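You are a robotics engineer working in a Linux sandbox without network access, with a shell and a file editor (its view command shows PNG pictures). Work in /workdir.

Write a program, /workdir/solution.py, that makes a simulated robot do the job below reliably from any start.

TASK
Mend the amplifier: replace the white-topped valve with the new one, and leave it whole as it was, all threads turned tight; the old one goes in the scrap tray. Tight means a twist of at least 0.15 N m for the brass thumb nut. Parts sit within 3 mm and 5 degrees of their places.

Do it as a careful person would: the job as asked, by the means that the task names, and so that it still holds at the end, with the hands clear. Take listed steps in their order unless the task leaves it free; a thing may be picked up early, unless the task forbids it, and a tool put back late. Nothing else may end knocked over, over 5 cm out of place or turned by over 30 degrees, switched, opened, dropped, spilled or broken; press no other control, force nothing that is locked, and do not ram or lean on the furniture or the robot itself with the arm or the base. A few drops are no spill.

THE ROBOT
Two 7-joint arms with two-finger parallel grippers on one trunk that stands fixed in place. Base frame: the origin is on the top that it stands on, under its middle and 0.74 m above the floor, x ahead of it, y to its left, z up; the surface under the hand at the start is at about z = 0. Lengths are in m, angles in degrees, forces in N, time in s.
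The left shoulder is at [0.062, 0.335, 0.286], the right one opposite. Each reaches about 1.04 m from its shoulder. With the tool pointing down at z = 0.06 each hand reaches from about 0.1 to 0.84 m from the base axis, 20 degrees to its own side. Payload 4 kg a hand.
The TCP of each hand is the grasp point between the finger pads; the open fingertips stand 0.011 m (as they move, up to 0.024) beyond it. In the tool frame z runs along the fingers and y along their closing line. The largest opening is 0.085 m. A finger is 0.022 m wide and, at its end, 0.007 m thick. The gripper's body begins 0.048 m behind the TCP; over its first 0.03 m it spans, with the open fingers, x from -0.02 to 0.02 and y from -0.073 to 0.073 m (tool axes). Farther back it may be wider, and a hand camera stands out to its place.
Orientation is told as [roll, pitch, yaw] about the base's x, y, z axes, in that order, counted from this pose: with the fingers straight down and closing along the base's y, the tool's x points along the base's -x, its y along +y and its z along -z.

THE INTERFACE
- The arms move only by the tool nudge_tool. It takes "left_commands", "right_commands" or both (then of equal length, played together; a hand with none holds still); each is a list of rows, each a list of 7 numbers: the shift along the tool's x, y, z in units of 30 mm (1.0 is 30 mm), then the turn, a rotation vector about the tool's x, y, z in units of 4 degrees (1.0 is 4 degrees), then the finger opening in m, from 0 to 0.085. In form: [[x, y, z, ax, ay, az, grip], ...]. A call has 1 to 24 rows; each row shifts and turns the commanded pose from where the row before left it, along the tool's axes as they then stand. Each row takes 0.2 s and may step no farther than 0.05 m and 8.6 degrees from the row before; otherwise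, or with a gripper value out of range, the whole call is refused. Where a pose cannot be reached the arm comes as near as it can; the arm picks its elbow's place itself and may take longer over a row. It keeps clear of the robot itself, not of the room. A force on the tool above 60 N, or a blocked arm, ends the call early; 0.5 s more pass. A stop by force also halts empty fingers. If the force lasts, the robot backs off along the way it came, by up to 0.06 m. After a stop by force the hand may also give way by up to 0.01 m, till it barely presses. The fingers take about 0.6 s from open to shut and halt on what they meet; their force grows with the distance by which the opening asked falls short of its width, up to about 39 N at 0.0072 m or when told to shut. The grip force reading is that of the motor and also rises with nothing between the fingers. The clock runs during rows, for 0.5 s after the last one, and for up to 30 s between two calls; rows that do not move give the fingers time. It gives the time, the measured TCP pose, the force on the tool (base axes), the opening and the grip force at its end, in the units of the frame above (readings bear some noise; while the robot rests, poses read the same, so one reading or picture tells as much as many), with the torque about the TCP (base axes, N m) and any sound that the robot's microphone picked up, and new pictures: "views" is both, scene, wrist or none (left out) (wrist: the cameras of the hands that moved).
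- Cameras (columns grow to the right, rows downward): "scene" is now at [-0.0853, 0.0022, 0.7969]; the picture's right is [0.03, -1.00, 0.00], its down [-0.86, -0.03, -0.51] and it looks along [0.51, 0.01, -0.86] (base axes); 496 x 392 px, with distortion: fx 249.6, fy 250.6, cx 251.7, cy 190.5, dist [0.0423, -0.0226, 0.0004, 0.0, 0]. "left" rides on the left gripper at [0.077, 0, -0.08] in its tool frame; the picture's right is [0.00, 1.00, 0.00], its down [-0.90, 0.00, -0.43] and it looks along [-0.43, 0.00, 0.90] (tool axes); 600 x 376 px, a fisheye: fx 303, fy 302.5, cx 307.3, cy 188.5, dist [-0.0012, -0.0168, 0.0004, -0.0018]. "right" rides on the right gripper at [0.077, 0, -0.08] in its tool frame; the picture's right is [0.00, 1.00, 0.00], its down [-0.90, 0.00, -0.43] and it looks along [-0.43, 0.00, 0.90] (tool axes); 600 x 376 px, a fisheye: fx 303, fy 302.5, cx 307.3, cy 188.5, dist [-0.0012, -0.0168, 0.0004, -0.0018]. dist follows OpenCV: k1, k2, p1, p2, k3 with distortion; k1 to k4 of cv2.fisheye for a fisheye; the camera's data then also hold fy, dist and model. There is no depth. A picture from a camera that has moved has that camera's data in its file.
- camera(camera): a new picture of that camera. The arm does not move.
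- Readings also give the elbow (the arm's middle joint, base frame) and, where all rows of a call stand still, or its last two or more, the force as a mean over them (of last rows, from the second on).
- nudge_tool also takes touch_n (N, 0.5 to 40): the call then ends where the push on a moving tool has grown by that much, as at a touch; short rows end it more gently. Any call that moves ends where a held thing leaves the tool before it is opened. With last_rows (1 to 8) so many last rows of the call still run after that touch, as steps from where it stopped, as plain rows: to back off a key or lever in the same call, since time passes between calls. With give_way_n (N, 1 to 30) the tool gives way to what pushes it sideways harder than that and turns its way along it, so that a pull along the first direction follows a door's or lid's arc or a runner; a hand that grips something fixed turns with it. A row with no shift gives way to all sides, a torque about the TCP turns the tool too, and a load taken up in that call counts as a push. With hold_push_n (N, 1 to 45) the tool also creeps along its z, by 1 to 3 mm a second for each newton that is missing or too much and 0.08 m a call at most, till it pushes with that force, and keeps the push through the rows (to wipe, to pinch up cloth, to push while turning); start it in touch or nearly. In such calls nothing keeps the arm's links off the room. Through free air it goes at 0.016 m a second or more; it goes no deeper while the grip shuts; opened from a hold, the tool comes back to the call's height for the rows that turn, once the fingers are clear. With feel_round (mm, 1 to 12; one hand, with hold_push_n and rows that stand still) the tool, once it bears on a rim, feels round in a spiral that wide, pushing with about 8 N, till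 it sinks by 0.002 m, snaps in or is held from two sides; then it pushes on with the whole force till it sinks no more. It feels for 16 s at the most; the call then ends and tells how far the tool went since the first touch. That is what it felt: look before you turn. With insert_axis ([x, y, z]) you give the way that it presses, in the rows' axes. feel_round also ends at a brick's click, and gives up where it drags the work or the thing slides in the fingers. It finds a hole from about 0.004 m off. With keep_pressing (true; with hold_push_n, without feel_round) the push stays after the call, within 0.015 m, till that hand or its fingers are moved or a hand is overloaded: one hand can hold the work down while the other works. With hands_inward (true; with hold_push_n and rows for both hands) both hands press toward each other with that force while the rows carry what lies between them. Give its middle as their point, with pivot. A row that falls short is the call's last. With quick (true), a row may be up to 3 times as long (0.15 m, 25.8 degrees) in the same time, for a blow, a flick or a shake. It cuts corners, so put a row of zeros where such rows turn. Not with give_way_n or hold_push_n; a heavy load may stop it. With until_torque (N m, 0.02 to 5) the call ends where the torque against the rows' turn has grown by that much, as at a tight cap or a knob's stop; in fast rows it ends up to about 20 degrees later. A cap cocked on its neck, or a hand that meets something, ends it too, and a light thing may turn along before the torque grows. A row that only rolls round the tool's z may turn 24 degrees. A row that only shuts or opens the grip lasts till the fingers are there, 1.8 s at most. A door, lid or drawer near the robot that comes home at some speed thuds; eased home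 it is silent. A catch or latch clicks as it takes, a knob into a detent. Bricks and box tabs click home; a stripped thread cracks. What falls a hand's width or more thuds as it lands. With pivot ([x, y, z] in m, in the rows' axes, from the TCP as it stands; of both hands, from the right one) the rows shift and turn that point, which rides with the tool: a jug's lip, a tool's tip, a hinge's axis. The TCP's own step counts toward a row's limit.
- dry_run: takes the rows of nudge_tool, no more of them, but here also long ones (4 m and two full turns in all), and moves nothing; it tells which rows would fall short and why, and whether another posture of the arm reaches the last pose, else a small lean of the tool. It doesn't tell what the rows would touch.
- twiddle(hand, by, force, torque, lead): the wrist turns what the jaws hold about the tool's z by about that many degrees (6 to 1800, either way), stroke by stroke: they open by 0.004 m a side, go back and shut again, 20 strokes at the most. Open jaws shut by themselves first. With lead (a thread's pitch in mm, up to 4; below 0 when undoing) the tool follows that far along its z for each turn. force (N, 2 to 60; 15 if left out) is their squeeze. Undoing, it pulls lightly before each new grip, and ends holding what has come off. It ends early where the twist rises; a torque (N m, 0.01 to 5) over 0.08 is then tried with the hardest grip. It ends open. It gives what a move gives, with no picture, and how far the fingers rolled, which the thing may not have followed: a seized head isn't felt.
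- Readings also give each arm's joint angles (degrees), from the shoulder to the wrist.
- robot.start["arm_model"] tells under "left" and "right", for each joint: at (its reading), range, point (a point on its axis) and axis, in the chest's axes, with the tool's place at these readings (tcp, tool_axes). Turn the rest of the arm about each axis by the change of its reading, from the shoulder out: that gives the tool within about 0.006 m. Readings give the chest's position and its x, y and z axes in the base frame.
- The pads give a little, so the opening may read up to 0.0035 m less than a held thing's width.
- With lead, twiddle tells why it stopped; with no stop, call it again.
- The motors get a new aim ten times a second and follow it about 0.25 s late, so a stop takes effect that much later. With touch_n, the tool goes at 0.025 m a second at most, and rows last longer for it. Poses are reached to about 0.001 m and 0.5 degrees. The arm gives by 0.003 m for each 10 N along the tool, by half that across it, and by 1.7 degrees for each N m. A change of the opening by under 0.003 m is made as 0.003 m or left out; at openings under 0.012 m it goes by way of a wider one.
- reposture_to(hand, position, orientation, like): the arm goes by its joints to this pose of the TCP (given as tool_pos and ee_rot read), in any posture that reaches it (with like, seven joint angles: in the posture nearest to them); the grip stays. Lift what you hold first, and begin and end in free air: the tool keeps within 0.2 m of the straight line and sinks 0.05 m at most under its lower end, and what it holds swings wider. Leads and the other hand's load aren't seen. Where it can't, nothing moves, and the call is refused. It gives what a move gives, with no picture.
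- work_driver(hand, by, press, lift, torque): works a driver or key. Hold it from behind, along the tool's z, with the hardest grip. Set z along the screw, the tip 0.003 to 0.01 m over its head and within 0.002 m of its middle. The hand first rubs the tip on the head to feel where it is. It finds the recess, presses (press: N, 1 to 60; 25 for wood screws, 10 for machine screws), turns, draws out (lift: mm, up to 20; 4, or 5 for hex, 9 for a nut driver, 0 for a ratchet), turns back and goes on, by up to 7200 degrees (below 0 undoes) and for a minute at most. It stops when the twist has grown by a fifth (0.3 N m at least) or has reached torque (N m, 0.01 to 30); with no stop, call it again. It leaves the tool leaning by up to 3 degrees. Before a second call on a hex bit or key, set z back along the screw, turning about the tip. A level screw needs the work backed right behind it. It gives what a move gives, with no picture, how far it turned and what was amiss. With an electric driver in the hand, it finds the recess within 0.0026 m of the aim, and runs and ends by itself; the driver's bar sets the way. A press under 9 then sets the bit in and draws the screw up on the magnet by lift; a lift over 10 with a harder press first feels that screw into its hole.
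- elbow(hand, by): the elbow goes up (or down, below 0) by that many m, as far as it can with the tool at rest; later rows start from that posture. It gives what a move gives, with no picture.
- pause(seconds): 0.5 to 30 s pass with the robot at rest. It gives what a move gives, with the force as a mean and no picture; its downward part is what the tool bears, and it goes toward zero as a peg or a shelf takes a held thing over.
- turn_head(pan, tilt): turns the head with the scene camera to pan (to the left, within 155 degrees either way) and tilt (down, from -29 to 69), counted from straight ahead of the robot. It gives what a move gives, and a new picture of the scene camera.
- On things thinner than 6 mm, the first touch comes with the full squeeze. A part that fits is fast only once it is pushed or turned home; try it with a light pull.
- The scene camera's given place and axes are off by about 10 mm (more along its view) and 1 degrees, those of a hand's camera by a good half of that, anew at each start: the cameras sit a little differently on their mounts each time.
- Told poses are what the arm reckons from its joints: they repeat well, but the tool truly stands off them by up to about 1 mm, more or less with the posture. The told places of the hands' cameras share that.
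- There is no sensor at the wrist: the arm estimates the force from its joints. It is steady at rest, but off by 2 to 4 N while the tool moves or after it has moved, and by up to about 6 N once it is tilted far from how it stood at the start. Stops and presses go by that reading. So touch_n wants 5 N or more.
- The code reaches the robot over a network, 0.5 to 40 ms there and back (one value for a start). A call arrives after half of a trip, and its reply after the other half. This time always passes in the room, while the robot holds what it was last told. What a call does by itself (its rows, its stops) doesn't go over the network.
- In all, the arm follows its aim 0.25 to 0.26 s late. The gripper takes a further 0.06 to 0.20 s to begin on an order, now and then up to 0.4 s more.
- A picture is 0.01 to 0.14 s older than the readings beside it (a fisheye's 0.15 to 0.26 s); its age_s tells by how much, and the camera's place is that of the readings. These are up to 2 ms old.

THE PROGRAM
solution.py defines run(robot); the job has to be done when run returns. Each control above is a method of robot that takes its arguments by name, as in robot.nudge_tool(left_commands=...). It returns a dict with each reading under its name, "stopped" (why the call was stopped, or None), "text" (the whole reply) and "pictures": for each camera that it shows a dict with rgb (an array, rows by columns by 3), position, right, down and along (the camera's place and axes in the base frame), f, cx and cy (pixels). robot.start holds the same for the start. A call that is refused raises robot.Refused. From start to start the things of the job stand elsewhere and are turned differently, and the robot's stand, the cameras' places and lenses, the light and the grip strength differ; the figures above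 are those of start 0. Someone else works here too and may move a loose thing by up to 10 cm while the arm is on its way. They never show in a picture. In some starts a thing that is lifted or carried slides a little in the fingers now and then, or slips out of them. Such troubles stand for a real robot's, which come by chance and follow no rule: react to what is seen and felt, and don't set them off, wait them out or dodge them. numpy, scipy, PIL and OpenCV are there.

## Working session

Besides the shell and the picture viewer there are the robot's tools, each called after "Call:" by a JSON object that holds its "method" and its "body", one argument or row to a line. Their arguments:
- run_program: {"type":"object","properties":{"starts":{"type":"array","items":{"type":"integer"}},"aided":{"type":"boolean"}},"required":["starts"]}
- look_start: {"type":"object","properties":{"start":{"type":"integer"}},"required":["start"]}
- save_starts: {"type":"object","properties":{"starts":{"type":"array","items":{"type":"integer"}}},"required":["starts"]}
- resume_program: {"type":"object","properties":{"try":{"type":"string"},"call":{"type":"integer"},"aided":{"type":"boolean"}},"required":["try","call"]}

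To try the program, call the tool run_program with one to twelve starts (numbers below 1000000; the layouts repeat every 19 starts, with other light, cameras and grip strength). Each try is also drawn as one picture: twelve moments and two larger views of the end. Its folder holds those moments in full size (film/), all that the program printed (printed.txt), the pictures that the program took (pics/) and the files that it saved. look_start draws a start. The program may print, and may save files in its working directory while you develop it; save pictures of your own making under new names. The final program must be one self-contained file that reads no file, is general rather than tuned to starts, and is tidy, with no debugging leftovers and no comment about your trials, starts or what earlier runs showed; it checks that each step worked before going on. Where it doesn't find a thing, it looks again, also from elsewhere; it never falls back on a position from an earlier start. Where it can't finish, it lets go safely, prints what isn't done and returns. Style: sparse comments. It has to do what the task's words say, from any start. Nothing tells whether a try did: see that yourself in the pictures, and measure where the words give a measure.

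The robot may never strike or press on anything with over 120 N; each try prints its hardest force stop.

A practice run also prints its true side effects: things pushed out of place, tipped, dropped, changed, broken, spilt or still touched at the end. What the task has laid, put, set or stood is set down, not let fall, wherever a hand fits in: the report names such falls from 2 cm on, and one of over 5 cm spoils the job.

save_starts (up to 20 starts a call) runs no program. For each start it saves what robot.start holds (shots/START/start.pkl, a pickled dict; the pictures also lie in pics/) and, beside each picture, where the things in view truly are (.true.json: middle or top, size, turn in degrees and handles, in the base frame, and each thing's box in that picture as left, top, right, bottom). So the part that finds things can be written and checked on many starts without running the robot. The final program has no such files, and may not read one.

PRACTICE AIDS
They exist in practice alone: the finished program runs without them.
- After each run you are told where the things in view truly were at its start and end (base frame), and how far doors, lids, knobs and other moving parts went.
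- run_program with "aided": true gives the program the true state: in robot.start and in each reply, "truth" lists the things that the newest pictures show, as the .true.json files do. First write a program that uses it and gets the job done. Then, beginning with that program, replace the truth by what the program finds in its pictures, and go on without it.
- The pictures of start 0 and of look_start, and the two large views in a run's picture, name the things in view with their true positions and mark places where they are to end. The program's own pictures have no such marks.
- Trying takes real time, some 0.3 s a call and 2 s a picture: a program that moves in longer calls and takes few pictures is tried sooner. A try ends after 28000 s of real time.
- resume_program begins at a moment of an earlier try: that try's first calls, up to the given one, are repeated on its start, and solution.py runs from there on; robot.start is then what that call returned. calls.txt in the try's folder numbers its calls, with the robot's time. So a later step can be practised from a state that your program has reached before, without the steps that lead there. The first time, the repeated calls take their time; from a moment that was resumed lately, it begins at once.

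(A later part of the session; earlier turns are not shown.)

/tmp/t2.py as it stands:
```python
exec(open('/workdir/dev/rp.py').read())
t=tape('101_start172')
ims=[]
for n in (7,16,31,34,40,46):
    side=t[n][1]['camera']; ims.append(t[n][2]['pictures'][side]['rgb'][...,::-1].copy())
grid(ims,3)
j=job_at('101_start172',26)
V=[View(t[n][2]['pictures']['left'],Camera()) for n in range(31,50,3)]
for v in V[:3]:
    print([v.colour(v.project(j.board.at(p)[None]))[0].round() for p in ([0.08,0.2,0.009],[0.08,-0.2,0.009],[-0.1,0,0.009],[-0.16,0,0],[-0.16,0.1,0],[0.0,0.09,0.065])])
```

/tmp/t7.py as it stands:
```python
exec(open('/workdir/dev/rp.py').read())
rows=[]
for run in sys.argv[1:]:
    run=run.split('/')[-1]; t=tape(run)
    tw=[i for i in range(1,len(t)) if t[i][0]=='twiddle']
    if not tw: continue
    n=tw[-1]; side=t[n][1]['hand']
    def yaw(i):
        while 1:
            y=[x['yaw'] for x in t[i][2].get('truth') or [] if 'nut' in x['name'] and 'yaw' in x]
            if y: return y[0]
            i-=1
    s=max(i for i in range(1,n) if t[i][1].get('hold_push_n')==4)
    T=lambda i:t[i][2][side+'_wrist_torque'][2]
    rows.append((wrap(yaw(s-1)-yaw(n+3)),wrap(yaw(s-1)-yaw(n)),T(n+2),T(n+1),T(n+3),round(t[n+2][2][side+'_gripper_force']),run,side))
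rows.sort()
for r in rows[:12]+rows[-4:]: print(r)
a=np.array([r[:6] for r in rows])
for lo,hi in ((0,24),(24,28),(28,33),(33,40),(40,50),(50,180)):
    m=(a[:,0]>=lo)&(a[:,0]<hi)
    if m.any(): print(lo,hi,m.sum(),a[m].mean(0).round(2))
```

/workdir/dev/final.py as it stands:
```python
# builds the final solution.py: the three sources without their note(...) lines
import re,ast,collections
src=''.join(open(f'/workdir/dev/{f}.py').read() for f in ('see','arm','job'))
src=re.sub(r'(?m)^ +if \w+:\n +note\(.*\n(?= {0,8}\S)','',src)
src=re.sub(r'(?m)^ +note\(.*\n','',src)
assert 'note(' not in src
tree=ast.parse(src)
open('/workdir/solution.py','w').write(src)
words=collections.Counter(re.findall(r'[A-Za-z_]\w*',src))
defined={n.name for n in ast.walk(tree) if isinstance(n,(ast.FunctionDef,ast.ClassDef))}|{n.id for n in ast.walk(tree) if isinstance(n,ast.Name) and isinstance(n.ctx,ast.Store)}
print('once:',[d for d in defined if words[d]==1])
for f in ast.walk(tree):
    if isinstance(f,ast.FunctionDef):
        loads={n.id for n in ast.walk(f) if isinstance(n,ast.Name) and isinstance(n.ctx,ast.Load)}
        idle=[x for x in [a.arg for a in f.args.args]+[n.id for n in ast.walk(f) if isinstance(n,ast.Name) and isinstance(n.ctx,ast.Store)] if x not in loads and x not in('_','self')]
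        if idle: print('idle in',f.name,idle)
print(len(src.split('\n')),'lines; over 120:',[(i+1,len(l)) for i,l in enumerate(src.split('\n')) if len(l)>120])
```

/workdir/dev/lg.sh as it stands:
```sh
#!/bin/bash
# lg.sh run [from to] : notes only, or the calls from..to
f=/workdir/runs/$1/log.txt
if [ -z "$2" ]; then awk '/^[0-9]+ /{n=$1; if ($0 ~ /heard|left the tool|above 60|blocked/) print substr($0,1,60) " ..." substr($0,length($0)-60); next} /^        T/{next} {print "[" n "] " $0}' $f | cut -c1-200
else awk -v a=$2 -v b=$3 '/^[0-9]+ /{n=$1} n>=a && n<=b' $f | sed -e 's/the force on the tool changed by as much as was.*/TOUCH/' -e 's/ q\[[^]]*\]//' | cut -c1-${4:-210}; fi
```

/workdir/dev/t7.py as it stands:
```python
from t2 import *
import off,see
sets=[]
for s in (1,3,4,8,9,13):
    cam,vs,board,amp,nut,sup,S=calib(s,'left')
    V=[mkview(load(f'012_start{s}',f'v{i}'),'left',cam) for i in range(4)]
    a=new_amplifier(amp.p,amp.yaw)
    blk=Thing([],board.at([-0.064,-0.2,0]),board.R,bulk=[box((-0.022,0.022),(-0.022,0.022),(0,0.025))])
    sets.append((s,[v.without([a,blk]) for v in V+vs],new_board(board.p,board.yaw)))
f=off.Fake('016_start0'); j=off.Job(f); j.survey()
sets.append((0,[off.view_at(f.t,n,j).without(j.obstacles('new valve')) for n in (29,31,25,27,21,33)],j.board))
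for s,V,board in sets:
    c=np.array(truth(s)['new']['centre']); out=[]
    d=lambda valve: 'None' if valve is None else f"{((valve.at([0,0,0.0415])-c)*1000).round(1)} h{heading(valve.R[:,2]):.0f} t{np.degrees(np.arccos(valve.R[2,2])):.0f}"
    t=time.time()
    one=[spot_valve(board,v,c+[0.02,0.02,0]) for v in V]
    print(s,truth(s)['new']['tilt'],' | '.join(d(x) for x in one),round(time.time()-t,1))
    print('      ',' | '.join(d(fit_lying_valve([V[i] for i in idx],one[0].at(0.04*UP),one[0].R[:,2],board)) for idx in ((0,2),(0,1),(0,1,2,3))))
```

Call:
{"method": "run_program", "body": {
  "starts": [192,193,194,195,196,197,198,199,200,201,202,203],
  "aided": true
}}

```text
start 192: the program ran to its end; ended at 977 s after 452 calls; force stops 0; side effects: none; picture: runs/108_start192/film.png
truly, at the start (base frame, m): black valve cage middle [0.271, 0.04, 0.105], turned -90.0 degrees; valve middle [0.271, 0.074, 0.097], turned -90.0 degrees; valve middle [0.218, -0.234, 0.024], turned -22.0 degrees; brass thumb nut middle [0.271, 0.04, 0.152], turned -90.0 degrees; white-topped valve middle [0.271, 0.006, 0.097], turned -90.0 degrees; scrap tray top [0.235, 0.245, 0.013], turned -90.0 degrees; valve amplifier middle [0.299, 0.04, 0.084], turned -90.0 degrees; amplifier leaflet middle [0.553, 0.055, 0.133], turned -94.0 degrees; scrap tray middle [0.235, 0.245, 0.021], turned -90.0 degrees; blue parts board middle [0.295, 0.04, 0.013], turned -90.0 degrees
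truly, at the end (base frame, m): black valve cage middle [0.271, 0.039, 0.105], turned -90.0 degrees; valve middle [0.271, 0.074, 0.097], turned -90.0 degrees; valve middle [0.271, 0.006, 0.097], turned -89.0 degrees; brass thumb nut middle [0.271, 0.04, 0.151], turned 92.0 degrees; white-topped valve middle [0.234, 0.241, 0.028], turned 16.0 degrees; scrap tray top [0.235, 0.245, 0.013], turned -90.0 degrees; valve amplifier middle [0.299, 0.04, 0.084], turned -90.0 degrees; blue parts board middle [0.295, 0.04, 0.013], turned -90.0 degrees; amplifier leaflet middle [0.553, 0.055, 0.133], turned -94.0 degrees; scrap tray middle [0.235, 0.245, 0.021], turned -90.0 degrees
refit_cage: the fingers met something beside the cage
Done.

start 193: the program ran to its end; ended at 903 s after 407 calls; force stops 0; side effects: none; picture: runs/108_start193/film.png
truly, at the start (base frame, m): black valve cage middle [0.221, -0.01, 0.105], turned -90.0 degrees; valve middle [0.221, 0.024, 0.097], turned -90.0 degrees; valve middle [0.182, -0.313, 0.019], turned -12.0 degrees; brass thumb nut middle [0.221, -0.01, 0.152], turned -90.0 degrees; white-topped valve middle [0.221, -0.044, 0.097], turned -90.0 degrees; scrap tray top [0.185, 0.195, 0.013], turned -90.0 degrees; amplifier leaflet middle [0.498, -0.012, 0.133], turned -91.0 degrees; valve amplifier middle [0.249, -0.01, 0.084], turned -90.0 degrees; blue parts board middle [0.245, -0.01, 0.013], turned -90.0 degrees
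truly, at the end (base frame, m): black valve cage middle [0.222, -0.01, 0.105], turned -90.0 degrees; valve middle [0.222, 0.024, 0.097], turned -90.0 degrees; valve middle [0.222, -0.044, 0.097], turned -90.0 degrees; brass thumb nut middle [0.222, -0.01, 0.151], turned 87.0 degrees; white-topped valve middle [0.185, 0.192, 0.028], turned 16.0 degrees; scrap tray top [0.186, 0.195, 0.013], turned -90.0 degrees; valve amplifier middle [0.25, -0.01, 0.084], turned -90.0 degrees; blue parts board middle [0.246, -0.01, 0.013], turned -90.0 degrees; amplifier leaflet middle [0.498, -0.012, 0.133], turned -91.0 degrees; scrap tray middle [0.186, 0.195, 0.021], turned -90.0 degrees
Done.

start 194: the program ran to its end; ended at 1006 s after 459 calls; force stops 0; side effects: none; picture: runs/108_start194/film.png
truly, at the start (base frame, m): black valve cage middle [0.321, -0.01, 0.105], turned -90.0 degrees; valve middle [0.321, 0.024, 0.097], turned -90.0 degrees; valve middle [0.151, -0.24, 0.015], turned 26.0 degrees; brass thumb nut middle [0.321, -0.01, 0.152], turned -90.0 degrees; white-topped valve middle [0.321, -0.044, 0.097], turned -90.0 degrees; scrap tray top [0.285, 0.195, 0.013], turned -90.0 degrees; scrap tray middle [0.285, 0.195, 0.021], turned -90.0 degrees; valve amplifier middle [0.349, -0.01, 0.084], turned -90.0 degrees; amplifier leaflet middle [0.611, -0.092, 0.133], turned -90.0 degrees; blue parts board middle [0.345, -0.01, 0.013], turned -90.0 degrees
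truly, at the end (base frame, m): black valve cage middle [0.321, -0.009, 0.105], turned -90.0 degrees; valve middle [0.321, 0.024, 0.097], turned -90.0 degrees; valve middle [0.321, -0.044, 0.097], turned -89.0 degrees; brass thumb nut middle [0.321, -0.01, 0.151], turned 104.0 degrees; white-topped valve middle [0.285, 0.189, 0.028], turned 16.0 degrees; scrap tray top [0.285, 0.195, 0.013], turned -90.0 degrees; valve amplifier middle [0.349, -0.01, 0.084], turned -90.0 degrees; blue parts board middle [0.345, -0.01, 0.013], turned -90.0 degrees; scrap tray middle [0.285, 0.195, 0.021], turned -90.0 degrees; amplifier leaflet middle [0.611, -0.092, 0.133], turned -90.0 degrees
refit_nut: the nut slipped out of the left hand
refit_nut: the nut slipped out of the left hand
Done.

start 195: the program ran to its end; ended at 881 s after 402 calls; force stops 0; side effects: none; picture: runs/108_start195/film.png
truly, at the start (base frame, m): black valve cage middle [0.321, -0.01, 0.105], turned -90.0 degrees; valve middle [0.321, 0.024, 0.097], turned -90.0 degrees; valve middle [0.185, -0.227, 0.015], turned -24.0 degrees; brass thumb nut middle [0.321, -0.01, 0.152], turned -90.0 degrees; white-topped valve middle [0.321, -0.044, 0.097], turned -90.0 degrees; scrap tray top [0.285, 0.195, 0.013], turned -90.0 degrees; valve amplifier middle [0.349, -0.01, 0.084], turned -90.0 degrees; amplifier leaflet middle [0.603, -0.002, 0.133], turned -89.0 degrees; scrap tray middle [0.285, 0.195, 0.021], turned -90.0 degrees; blue parts board middle [0.345, -0.01, 0.013], turned -90.0 degrees
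truly, at the end (base frame, m): black valve cage middle [0.32, -0.011, 0.105], turned -90.0 degrees; valve middle [0.321, 0.024, 0.097], turned -90.0 degrees; valve middle [0.321, -0.044, 0.097], turned -92.0 degrees; brass thumb nut middle [0.321, -0.01, 0.151], turned 97.0 degrees; white-topped valve middle [0.285, 0.195, 0.028], turned 15.0 degrees; scrap tray top [0.285, 0.195, 0.013], turned -90.0 degrees; valve amplifier middle [0.349, -0.01, 0.084], turned -90.0 degrees; blue parts board middle [0.345, -0.01, 0.013], turned -90.0 degrees; amplifier leaflet middle [0.603, -0.002, 0.133], turned -89.0 degrees; scrap tray middle [0.285, 0.195, 0.021], turned -90.0 degrees
Done.

start 196: the program ran to its end; ended at 1106 s after 527 calls; force stops 0; side effects: none; picture: runs/108_start196/film.png
truly, at the start (base frame, m): black valve cage middle [0.221, -0.01, 0.105], turned -90.0 degrees; valve middle [0.221, 0.024, 0.097], turned -90.0 degrees; valve middle [0.278, -0.212, 0.025], turned -137.0 degrees; brass thumb nut middle [0.221, -0.01, 0.152], turned -90.0 degrees; white-topped valve middle [0.221, -0.044, 0.097], turned -90.0 degrees; scrap tray top [0.185, 0.195, 0.013], turned -90.0 degrees; amplifier leaflet middle [0.501, -0.007, 0.133], turned -91.0 degrees; valve amplifier middle [0.249, -0.01, 0.084], turned -90.0 degrees; scrap tray middle [0.185, 0.195, 0.021], turned -90.0 degrees; blue parts board middle [0.245, -0.01, 0.013], turned -90.0 degrees
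truly, at the end (base frame, m): black valve cage middle [0.222, -0.01, 0.105], turned -90.0 degrees; valve middle [0.221, 0.024, 0.097], turned -90.0 degrees; valve middle [0.221, -0.044, 0.097], turned -91.0 degrees; brass thumb nut middle [0.221, -0.01, 0.151], turned 94.0 degrees; white-topped valve middle [0.184, 0.196, 0.028], turned 16.0 degrees; scrap tray top [0.185, 0.195, 0.013], turned -90.0 degrees; valve amplifier middle [0.249, -0.01, 0.084], turned -90.0 degrees; blue parts board middle [0.245, -0.01, 0.013], turned -90.0 degrees; amplifier leaflet middle [0.501, -0.007, 0.133], turned -91.0 degrees; scrap tray middle [0.185, 0.195, 0.021], turned -90.0 degrees
remove_cage: the cage slipped out of the left hand
refit_cage: the cage does not sit down
refit_nut: the nut slipped out of the left hand
refit_nut: the nut slipped out of the left hand
Done.

start 197: the program ran to its end; ended at 1006 s after 471 calls; force stops 0; side effects: none; picture: runs/108_start197/film.png
truly, at the start (base frame, m): black valve cage middle [0.271, 0.04, 0.105], turned -90.0 degrees; valve middle [0.271, 0.074, 0.097], turned -90.0 degrees; valve middle [0.177, -0.204, 0.025], turned -57.0 degrees; brass thumb nut middle [0.271, 0.04, 0.152], turned -90.0 degrees; white-topped valve middle [0.271, 0.006, 0.097], turned -90.0 degrees; scrap tray top [0.235, 0.245, 0.013], turned -90.0 degrees; valve amplifier middle [0.299, 0.04, 0.084], turned -90.0 degrees; scrap tray middle [0.235, 0.245, 0.021], turned -90.0 degrees; amplifier leaflet middle [0.563, 0.015, 0.133], turned -91.0 degrees; blue parts board middle [0.295, 0.04, 0.013], turned -90.0 degrees
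truly, at the end (base frame, m): black valve cage middle [0.27, 0.039, 0.105], turned -90.0 degrees; valve middle [0.271, 0.074, 0.097], turned -90.0 degrees; valve middle [0.271, 0.006, 0.097], turned -89.0 degrees; brass thumb nut middle [0.271, 0.04, 0.151], turned 137.0 degrees; white-topped valve middle [0.233, 0.247, 0.028], turned 16.0 degrees; scrap tray top [0.235, 0.245, 0.013], turned -90.0 degrees; valve amplifier middle [0.299, 0.04, 0.084], turned -90.0 degrees; blue parts board middle [0.295, 0.04, 0.013], turned -90.0 degrees; scrap tray middle [0.235, 0.245, 0.021], turned -90.0 degrees; amplifier leaflet middle [0.563, 0.015, 0.133], turned -91.0 degrees
remove_nut: the nut slipped out of the left hand
remove_nut: the nut is not where it was
Done.

start 198: the program ran to its end; ended at 911 s after 417 calls; force stops 0; side effects: none; picture: runs/108_start198/film.png
truly, at the start (base frame, m): black valve cage middle [0.271, 0.04, 0.105], turned -90.0 degrees; valve middle [0.271, 0.074, 0.097], turned -90.0 degrees; valve middle [0.155, -0.219, 0.021], turned 139.0 degrees; brass thumb nut middle [0.271, 0.04, 0.152], turned -90.0 degrees; white-topped valve middle [0.271, 0.006, 0.097], turned -90.0 degrees; scrap tray top [0.235, 0.245, 0.013], turned -90.0 degrees; amplifier leaflet middle [0.552, 0.061, 0.133], turned -92.0 degrees; valve amplifier middle [0.299, 0.04, 0.084], turned -90.0 degrees; scrap tray middle [0.235, 0.245, 0.021], turned -90.0 degrees; blue parts board middle [0.295, 0.04, 0.013], turned -90.0 degrees
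truly, at the end (base frame, m): black valve cage middle [0.27, 0.04, 0.105], turned -90.0 degrees; valve middle [0.271, 0.074, 0.097], turned -90.0 degrees; valve middle [0.271, 0.006, 0.097], turned -89.0 degrees; brass thumb nut middle [0.271, 0.04, 0.151], turned 102.0 degrees; white-topped valve middle [0.235, 0.244, 0.028], turned 16.0 degrees; scrap tray top [0.235, 0.245, 0.013], turned -90.0 degrees; valve amplifier middle [0.299, 0.04, 0.084], turned -90.0 degrees; blue parts board middle [0.295, 0.04, 0.013], turned -90.0 degrees; amplifier leaflet middle [0.552, 0.061, 0.133], turned -92.0 degrees; scrap tray middle [0.235, 0.245, 0.021], turned -90.0 degrees
Done.

start 199: the program ran to its end; ended at 981 s after 460 calls; force stops 0; side effects: none; picture: runs/108_start199/film.png
truly, at the start (base frame, m): black valve cage middle [0.221, -0.01, 0.105], turned -90.0 degrees; valve middle [0.221, 0.024, 0.097], turned -90.0 degrees; valve middle [0.259, -0.344, 0.015], turned 156.0 degrees; brass thumb nut middle [0.221, -0.01, 0.152], turned -90.0 degrees; white-topped valve middle [0.221, -0.044, 0.097], turned -90.0 degrees; scrap tray top [0.185, 0.195, 0.013], turned -90.0 degrees; amplifier leaflet middle [0.509, -0.087, 0.133], turned -90.0 degrees; valve amplifier middle [0.249, -0.01, 0.084], turned -90.0 degrees; blue parts board middle [0.245, -0.01, 0.013], turned -90.0 degrees; scrap tray middle [0.185, 0.195, 0.021], turned -90.0 degrees
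truly, at the end (base frame, m): black valve cage middle [0.222, -0.011, 0.105], turned -90.0 degrees; valve middle [0.221, 0.024, 0.097], turned -90.0 degrees; valve middle [0.222, -0.044, 0.097], turned -89.0 degrees; brass thumb nut middle [0.221, -0.01, 0.151], turned 90.0 degrees; white-topped valve middle [0.184, 0.194, 0.028], turned 17.0 degrees; scrap tray top [0.185, 0.195, 0.013], turned -90.0 degrees; valve amplifier middle [0.249, -0.01, 0.084], turned -90.0 degrees; blue parts board middle [0.245, -0.01, 0.013], turned -90.0 degrees; scrap tray middle [0.185, 0.195, 0.021], turned -90.0 degrees; amplifier leaflet middle [0.509, -0.087, 0.133], turned -90.0 degrees
Done.

start 200: the program ran to its end; ended at 897 s after 402 calls; force stops 0; side effects: none; picture: runs/108_start200/film.png
truly, at the start (base frame, m): black valve cage middle [0.271, 0.04, 0.105], turned -90.0 degrees; valve middle [0.271, 0.074, 0.097], turned -90.0 degrees; valve middle [0.173, -0.228, 0.024], turned 177.0 degrees; brass thumb nut middle [0.271, 0.04, 0.152], turned -90.0 degrees; white-topped valve middle [0.271, 0.006, 0.097], turned -90.0 degrees; scrap tray top [0.235, 0.245, 0.013], turned -90.0 degrees; amplifier leaflet middle [0.549, -0.001, 0.133], turned -87.0 degrees; valve amplifier middle [0.299, 0.04, 0.084], turned -90.0 degrees; blue parts board middle [0.295, 0.04, 0.013], turned -90.0 degrees; scrap tray middle [0.235, 0.245, 0.021], turned -90.0 degrees
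truly, at the end (base frame, m): black valve cage middle [0.271, 0.04, 0.105], turned -90.0 degrees; valve middle [0.271, 0.074, 0.097], turned -90.0 degrees; valve middle [0.271, 0.006, 0.097], turned -91.0 degrees; brass thumb nut middle [0.271, 0.04, 0.151], turned 94.0 degrees; white-topped valve middle [0.235, 0.245, 0.028], turned 15.0 degrees; scrap tray top [0.235, 0.245, 0.013], turned -90.0 degrees; valve amplifier middle [0.299, 0.04, 0.084], turned -90.0 degrees; blue parts board middle [0.295, 0.04, 0.013], turned -90.0 degrees; amplifier leaflet middle [0.549, -0.001, 0.133], turned -87.0 degrees; scrap tray middle [0.235, 0.245, 0.021], turned -90.0 degrees
Done.

start 201: the program ran to its end; ended at 881 s after 405 calls; force stops 0; side effects: none; picture: runs/108_start201/film.png
truly, at the start (base frame, m): black valve cage middle [0.271, -0.06, 0.105], turned -90.0 degrees; valve middle [0.271, -0.026, 0.097], turned -90.0 degrees; valve middle [0.276, -0.253, 0.025], turned 117.0 degrees; brass thumb nut middle [0.271, -0.06, 0.152], turned -90.0 degrees; white-topped valve middle [0.271, -0.094, 0.097], turned -90.0 degrees; scrap tray top [0.235, 0.145, 0.013], turned -90.0 degrees; valve amplifier middle [0.299, -0.06, 0.084], turned -90.0 degrees; amplifier leaflet middle [0.555, -0.045, 0.133], turned -87.0 degrees
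truly, at the end (base frame, m): black valve cage middle [0.272, -0.061, 0.105], turned -90.0 degrees; valve middle [0.271, -0.026, 0.097], turned -90.0 degrees; valve middle [0.271, -0.094, 0.097], turned -91.0 degrees; brass thumb nut middle [0.271, -0.06, 0.151], turned 92.0 degrees; white-topped valve middle [0.235, 0.144, 0.028], turned 17.0 degrees; scrap tray top [0.235, 0.145, 0.013], turned -90.0 degrees; valve amplifier middle [0.299, -0.06, 0.084], turned -90.0 degrees; blue parts board middle [0.295, -0.06, 0.013], turned -90.0 degrees; amplifier leaflet middle [0.555, -0.045, 0.133], turned -87.0 degrees; scrap tray middle [0.235, 0.145, 0.021], turned -90.0 degrees
Done.

start 202: the program ran to its end; ended at 891 s after 402 calls; force stops 0; side effects: none; picture: runs/108_start202/film.png
truly, at the start (base frame, m): black valve cage middle [0.221, -0.01, 0.105], turned -90.0 degrees; valve middle [0.221, 0.024, 0.097], turned -90.0 degrees; valve middle [0.232, -0.226, 0.025], turned -133.0 degrees; brass thumb nut middle [0.221, -0.01, 0.152], turned -90.0 degrees; white-topped valve middle [0.221, -0.044, 0.097], turned -90.0 degrees; scrap tray top [0.185, 0.195, 0.013], turned -90.0 degrees; amplifier leaflet middle [0.507, 0.023, 0.133], turned -90.0 degrees; valve amplifier middle [0.249, -0.01, 0.084], turned -90.0 degrees; blue parts board middle [0.245, -0.01, 0.013], turned -90.0 degrees; scrap tray middle [0.185, 0.195, 0.021], turned -90.0 degrees
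truly, at the end (base frame, m): black valve cage middle [0.221, -0.011, 0.105], turned -90.0 degrees; valve middle [0.221, 0.024, 0.097], turned -90.0 degrees; valve middle [0.221, -0.044, 0.097], turned -89.0 degrees; brass thumb nut middle [0.221, -0.01, 0.151], turned 93.0 degrees; white-topped valve middle [0.185, 0.194, 0.028], turned 16.0 degrees; scrap tray top [0.185, 0.195, 0.013], turned -90.0 degrees; valve amplifier middle [0.249, -0.01, 0.084], turned -90.0 degrees; blue parts board middle [0.245, -0.01, 0.013], turned -90.0 degrees; scrap tray middle [0.185, 0.195, 0.021], turned -90.0 degrees; amplifier leaflet middle [0.507, 0.023, 0.133], turned -90.0 degrees
Done.

start 203: the program ran to its end; ended at 952 s after 433 calls; force stops 0; side effects: none; picture: runs/108_start203/film.png
truly, at the start (base frame, m): black valve cage middle [0.271, -0.11, 0.105], turned -90.0 degrees; valve middle [0.271, -0.076, 0.097], turned -90.0 degrees; valve middle [0.292, -0.354, 0.025], turned -152.0 degrees; brass thumb nut middle [0.271, -0.11, 0.152], turned -90.0 degrees; white-topped valve middle [0.271, -0.144, 0.097], turned -90.0 degrees; scrap tray top [0.235, 0.095, 0.013], turned -90.0 degrees; valve amplifier middle [0.299, -0.11, 0.084], turned -90.0 degrees; amplifier leaflet middle [0.546, -0.141, 0.133], turned -88.0 degrees; blue parts board middle [0.295, -0.11, 0.013], turned -90.0 degrees
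truly, at the end (base frame, m): black valve cage middle [0.272, -0.111, 0.105], turned -90.0 degrees; valve middle [0.271, -0.077, 0.097], turned -90.0 degrees; valve middle [0.271, -0.145, 0.097], turned -90.0 degrees; brass thumb nut middle [0.271, -0.111, 0.151], turned -154.0 degrees; white-topped valve middle [0.234, 0.092, 0.028], turned 15.0 degrees; scrap tray top [0.235, 0.095, 0.013], turned -90.0 degrees; valve amplifier middle [0.299, -0.111, 0.084], turned -90.0 degrees; blue parts board middle [0.295, -0.11, 0.013], turned -90.0 degrees; amplifier leaflet middle [0.546, -0.141, 0.133], turned -88.0 degrees; scrap tray middle [0.235, 0.095, 0.021], turned -90.0 degrees
refit_nut: the nut slipped out of the left hand
Done.
```

```bash
cd /workdir && show(){ n=$(dev/lg.sh $1 | grep "TROUBLE $2" | head -1 | sed 's/^\[\([0-9]*\)\].*/\1/'); echo "== $1 $n"; dev/lg.sh $1 $((n-$3)) $((n+$4)) 175 | grep -v "picture"; }; show 108_start196 "the cage does not" 12 2; dev/lg.sh 108_start199 | grep "free spot\|off \|found\|key error" | cut -c1-100; python /tmp/t7.py runs/108_* | tail -4
```

```text
== 108_start196 356
344 629.9 refit_cage.back_off.move L5  [328.1,191.8,111.0] [-0.1,0.0,90.2] F[-1.0,-1.7,-2.3] g50.0 
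        T black valve cage [328,192,57] -90.0 1
345 632.0 refit_cage.back_off.move L8  [327.7,191.1,200.8] [0.0,0.0,90.2] F[-1.8,-1.3,-2.8] g50.0 
        T black valve cage [328,192,147] -90.0 1
346 633.1 refit_cage.cross.rise.move L3  [327.2,191.5,255.5] [0.0,-0.1,90.2] F[0.2,-1.5,-1.7] g50.0 
        T black valve cage [327,192,202] -90.0 1
347 634.9 refit_cage.cross.travel L6  [221.0,-10.7,255.7] [-0.1,-0.2,90.2] F[-0.1,0.4,-2.4] g50.0 
        T black valve cage [221,-11,202] -90.0 1
amp still 0.49473684210526314
350 639.9 refit_cage.feel L17 {'touch_n': 7} [221.2,-10.6,171.3] [0.0,-0.1,90.2] F[-1.2,-1.9,-1.4] g50.0 
        T black valve cage [221,-10,117] -90.0 1
351 640.6 refit_cage.arrive L1  [221.2,-10.5,171.3] [0.0,-0.1,90.2] F[-1.5,-2.0,-2.0] g50.0 
        T black valve cage [221,-10,118] -90.0 1
352 642.9 refit_cage.feel L16 {'touch_n': 7} [221.0,-10.7,158.9] [-0.1,0.0,90.2] F[-0.8,-1.9,-0.9] g50.0 stopped in row 9 (left hand): TOUCH
        T black valve cage [221,-11,105] -90.0 1
353 644.1 refit_cage.feel L10 {'touch_n': 7} [220.9,-10.8,158.9] [-0.1,0.0,90.2] F[-1.0,-2.3,-1.1] g50.0 stopped in row 4 (left hand): TOUCH
354 661.3 refit_cage.wait L2 {'hold_push_n': 10, 'feel_round': 4} [220.2,-9.9,158.2] [-0.5,-0.4,91.2] F[1.4,-7.9,5.8] g50.0 the left tool went since the first touch: [-0.0004,
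        T black valve cage [221,-10,105] -89.0 0
355 662.5 refit_cage.feel L9 {'touch_n': 7} [220.2,-10.0,158.2] [-0.6,-0.3,91.1] F[-0.5,-1.5,-0.2] g50.0 stopped in row 3 (left hand): TOUCH
356 663.6 refit_cage.feel L9 {'touch_n': 7} [220.2,-10.0,158.2] [-0.6,-0.3,91.1] F[-0.5,-0.4,1.9] g50.0 stopped in row 3 (left hand): TOUCH
TROUBLE the cage does not sit down
357 666.2 recover.feel L10 {'touch_n': 12} [219.9,-10.3,188.4] [-0.6,-0.2,91.2] F[-0.3,-1.0,-2.1] g50.0 
        T black valve cage [221,-10,136] -89.0 0
release left [0.3269 0.1912 0.0903] [-0.      0.0017 -1.    ] [-0.  0.  1.]
358 667.3 touch_down.cross.rise.move L3  [219.8,-9.4,255.4] [-0.6,-0.3,91.2] F[0.3,-0.9,-2.2] g50.0 
        T black valve cage [221,-9,203] -89.0 0
[52] free spot 0.05 [ 0.0744 -0.192   0.009 ]
[115] free spot 0.019100001 [0.1063 0.2004 0.009 ]
[149] found cage [0.3285 0.1885 0.049 ] -0.22949429609610356 0.0 [0.3279 0.1884 0.049  0.0381]
[193] found tray [0.1835 0.1949 0.0165] 0.1742414000804693 0.0 [0.1841 0.1962 0.0165 0.0892]
[212] found new valve [ 0.2579 -0.345   0.0157] 76.03221077181902 76.03221077181902 [ 0.2591 -0.3459
[250] off -82.12481846859448
[275] off 50
[300] off -62.85620221369727
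[326] off -0.6323657099011086
[350] key error 1.1839308390231338 0.4055906011363959
[366] found cage [0.3286 0.1885 0.049 ] -0.19510209385411445 0.0 [ 0.3285  0.1885  0.049  -0.2295]
[412] found nut [ 0.2971 -0.2002  0.0155] 0.0 0.0 [ 0.2971 -0.2009  0.0155  0.    ]
(36.0, 22.0, 0.36, -0.06, 0.05, 42, '108_start198', 'left')
(38.0, 20.0, 0.18, 0.09, 0.01, 40, '108_start194', 'left')
28 33 3 [31.   26.33  0.33  0.05  0.09 30.  ]
33 40 9 [34.33 22.56  0.32  0.02  0.02 36.22]
```

```bash
cd /workdir && python dev/final.py && wc -l solution.py && ls runs | tail -3 && diff solution.py dev/hist/final_103.py
```

```text
once: ['run']
1879 lines; over 120: []
1878 solution.py
108_start201
108_start202
108_start203
1466c1466
<         arm.spin(45, step=2)
---
>         arm.spin(20, step=2)
```

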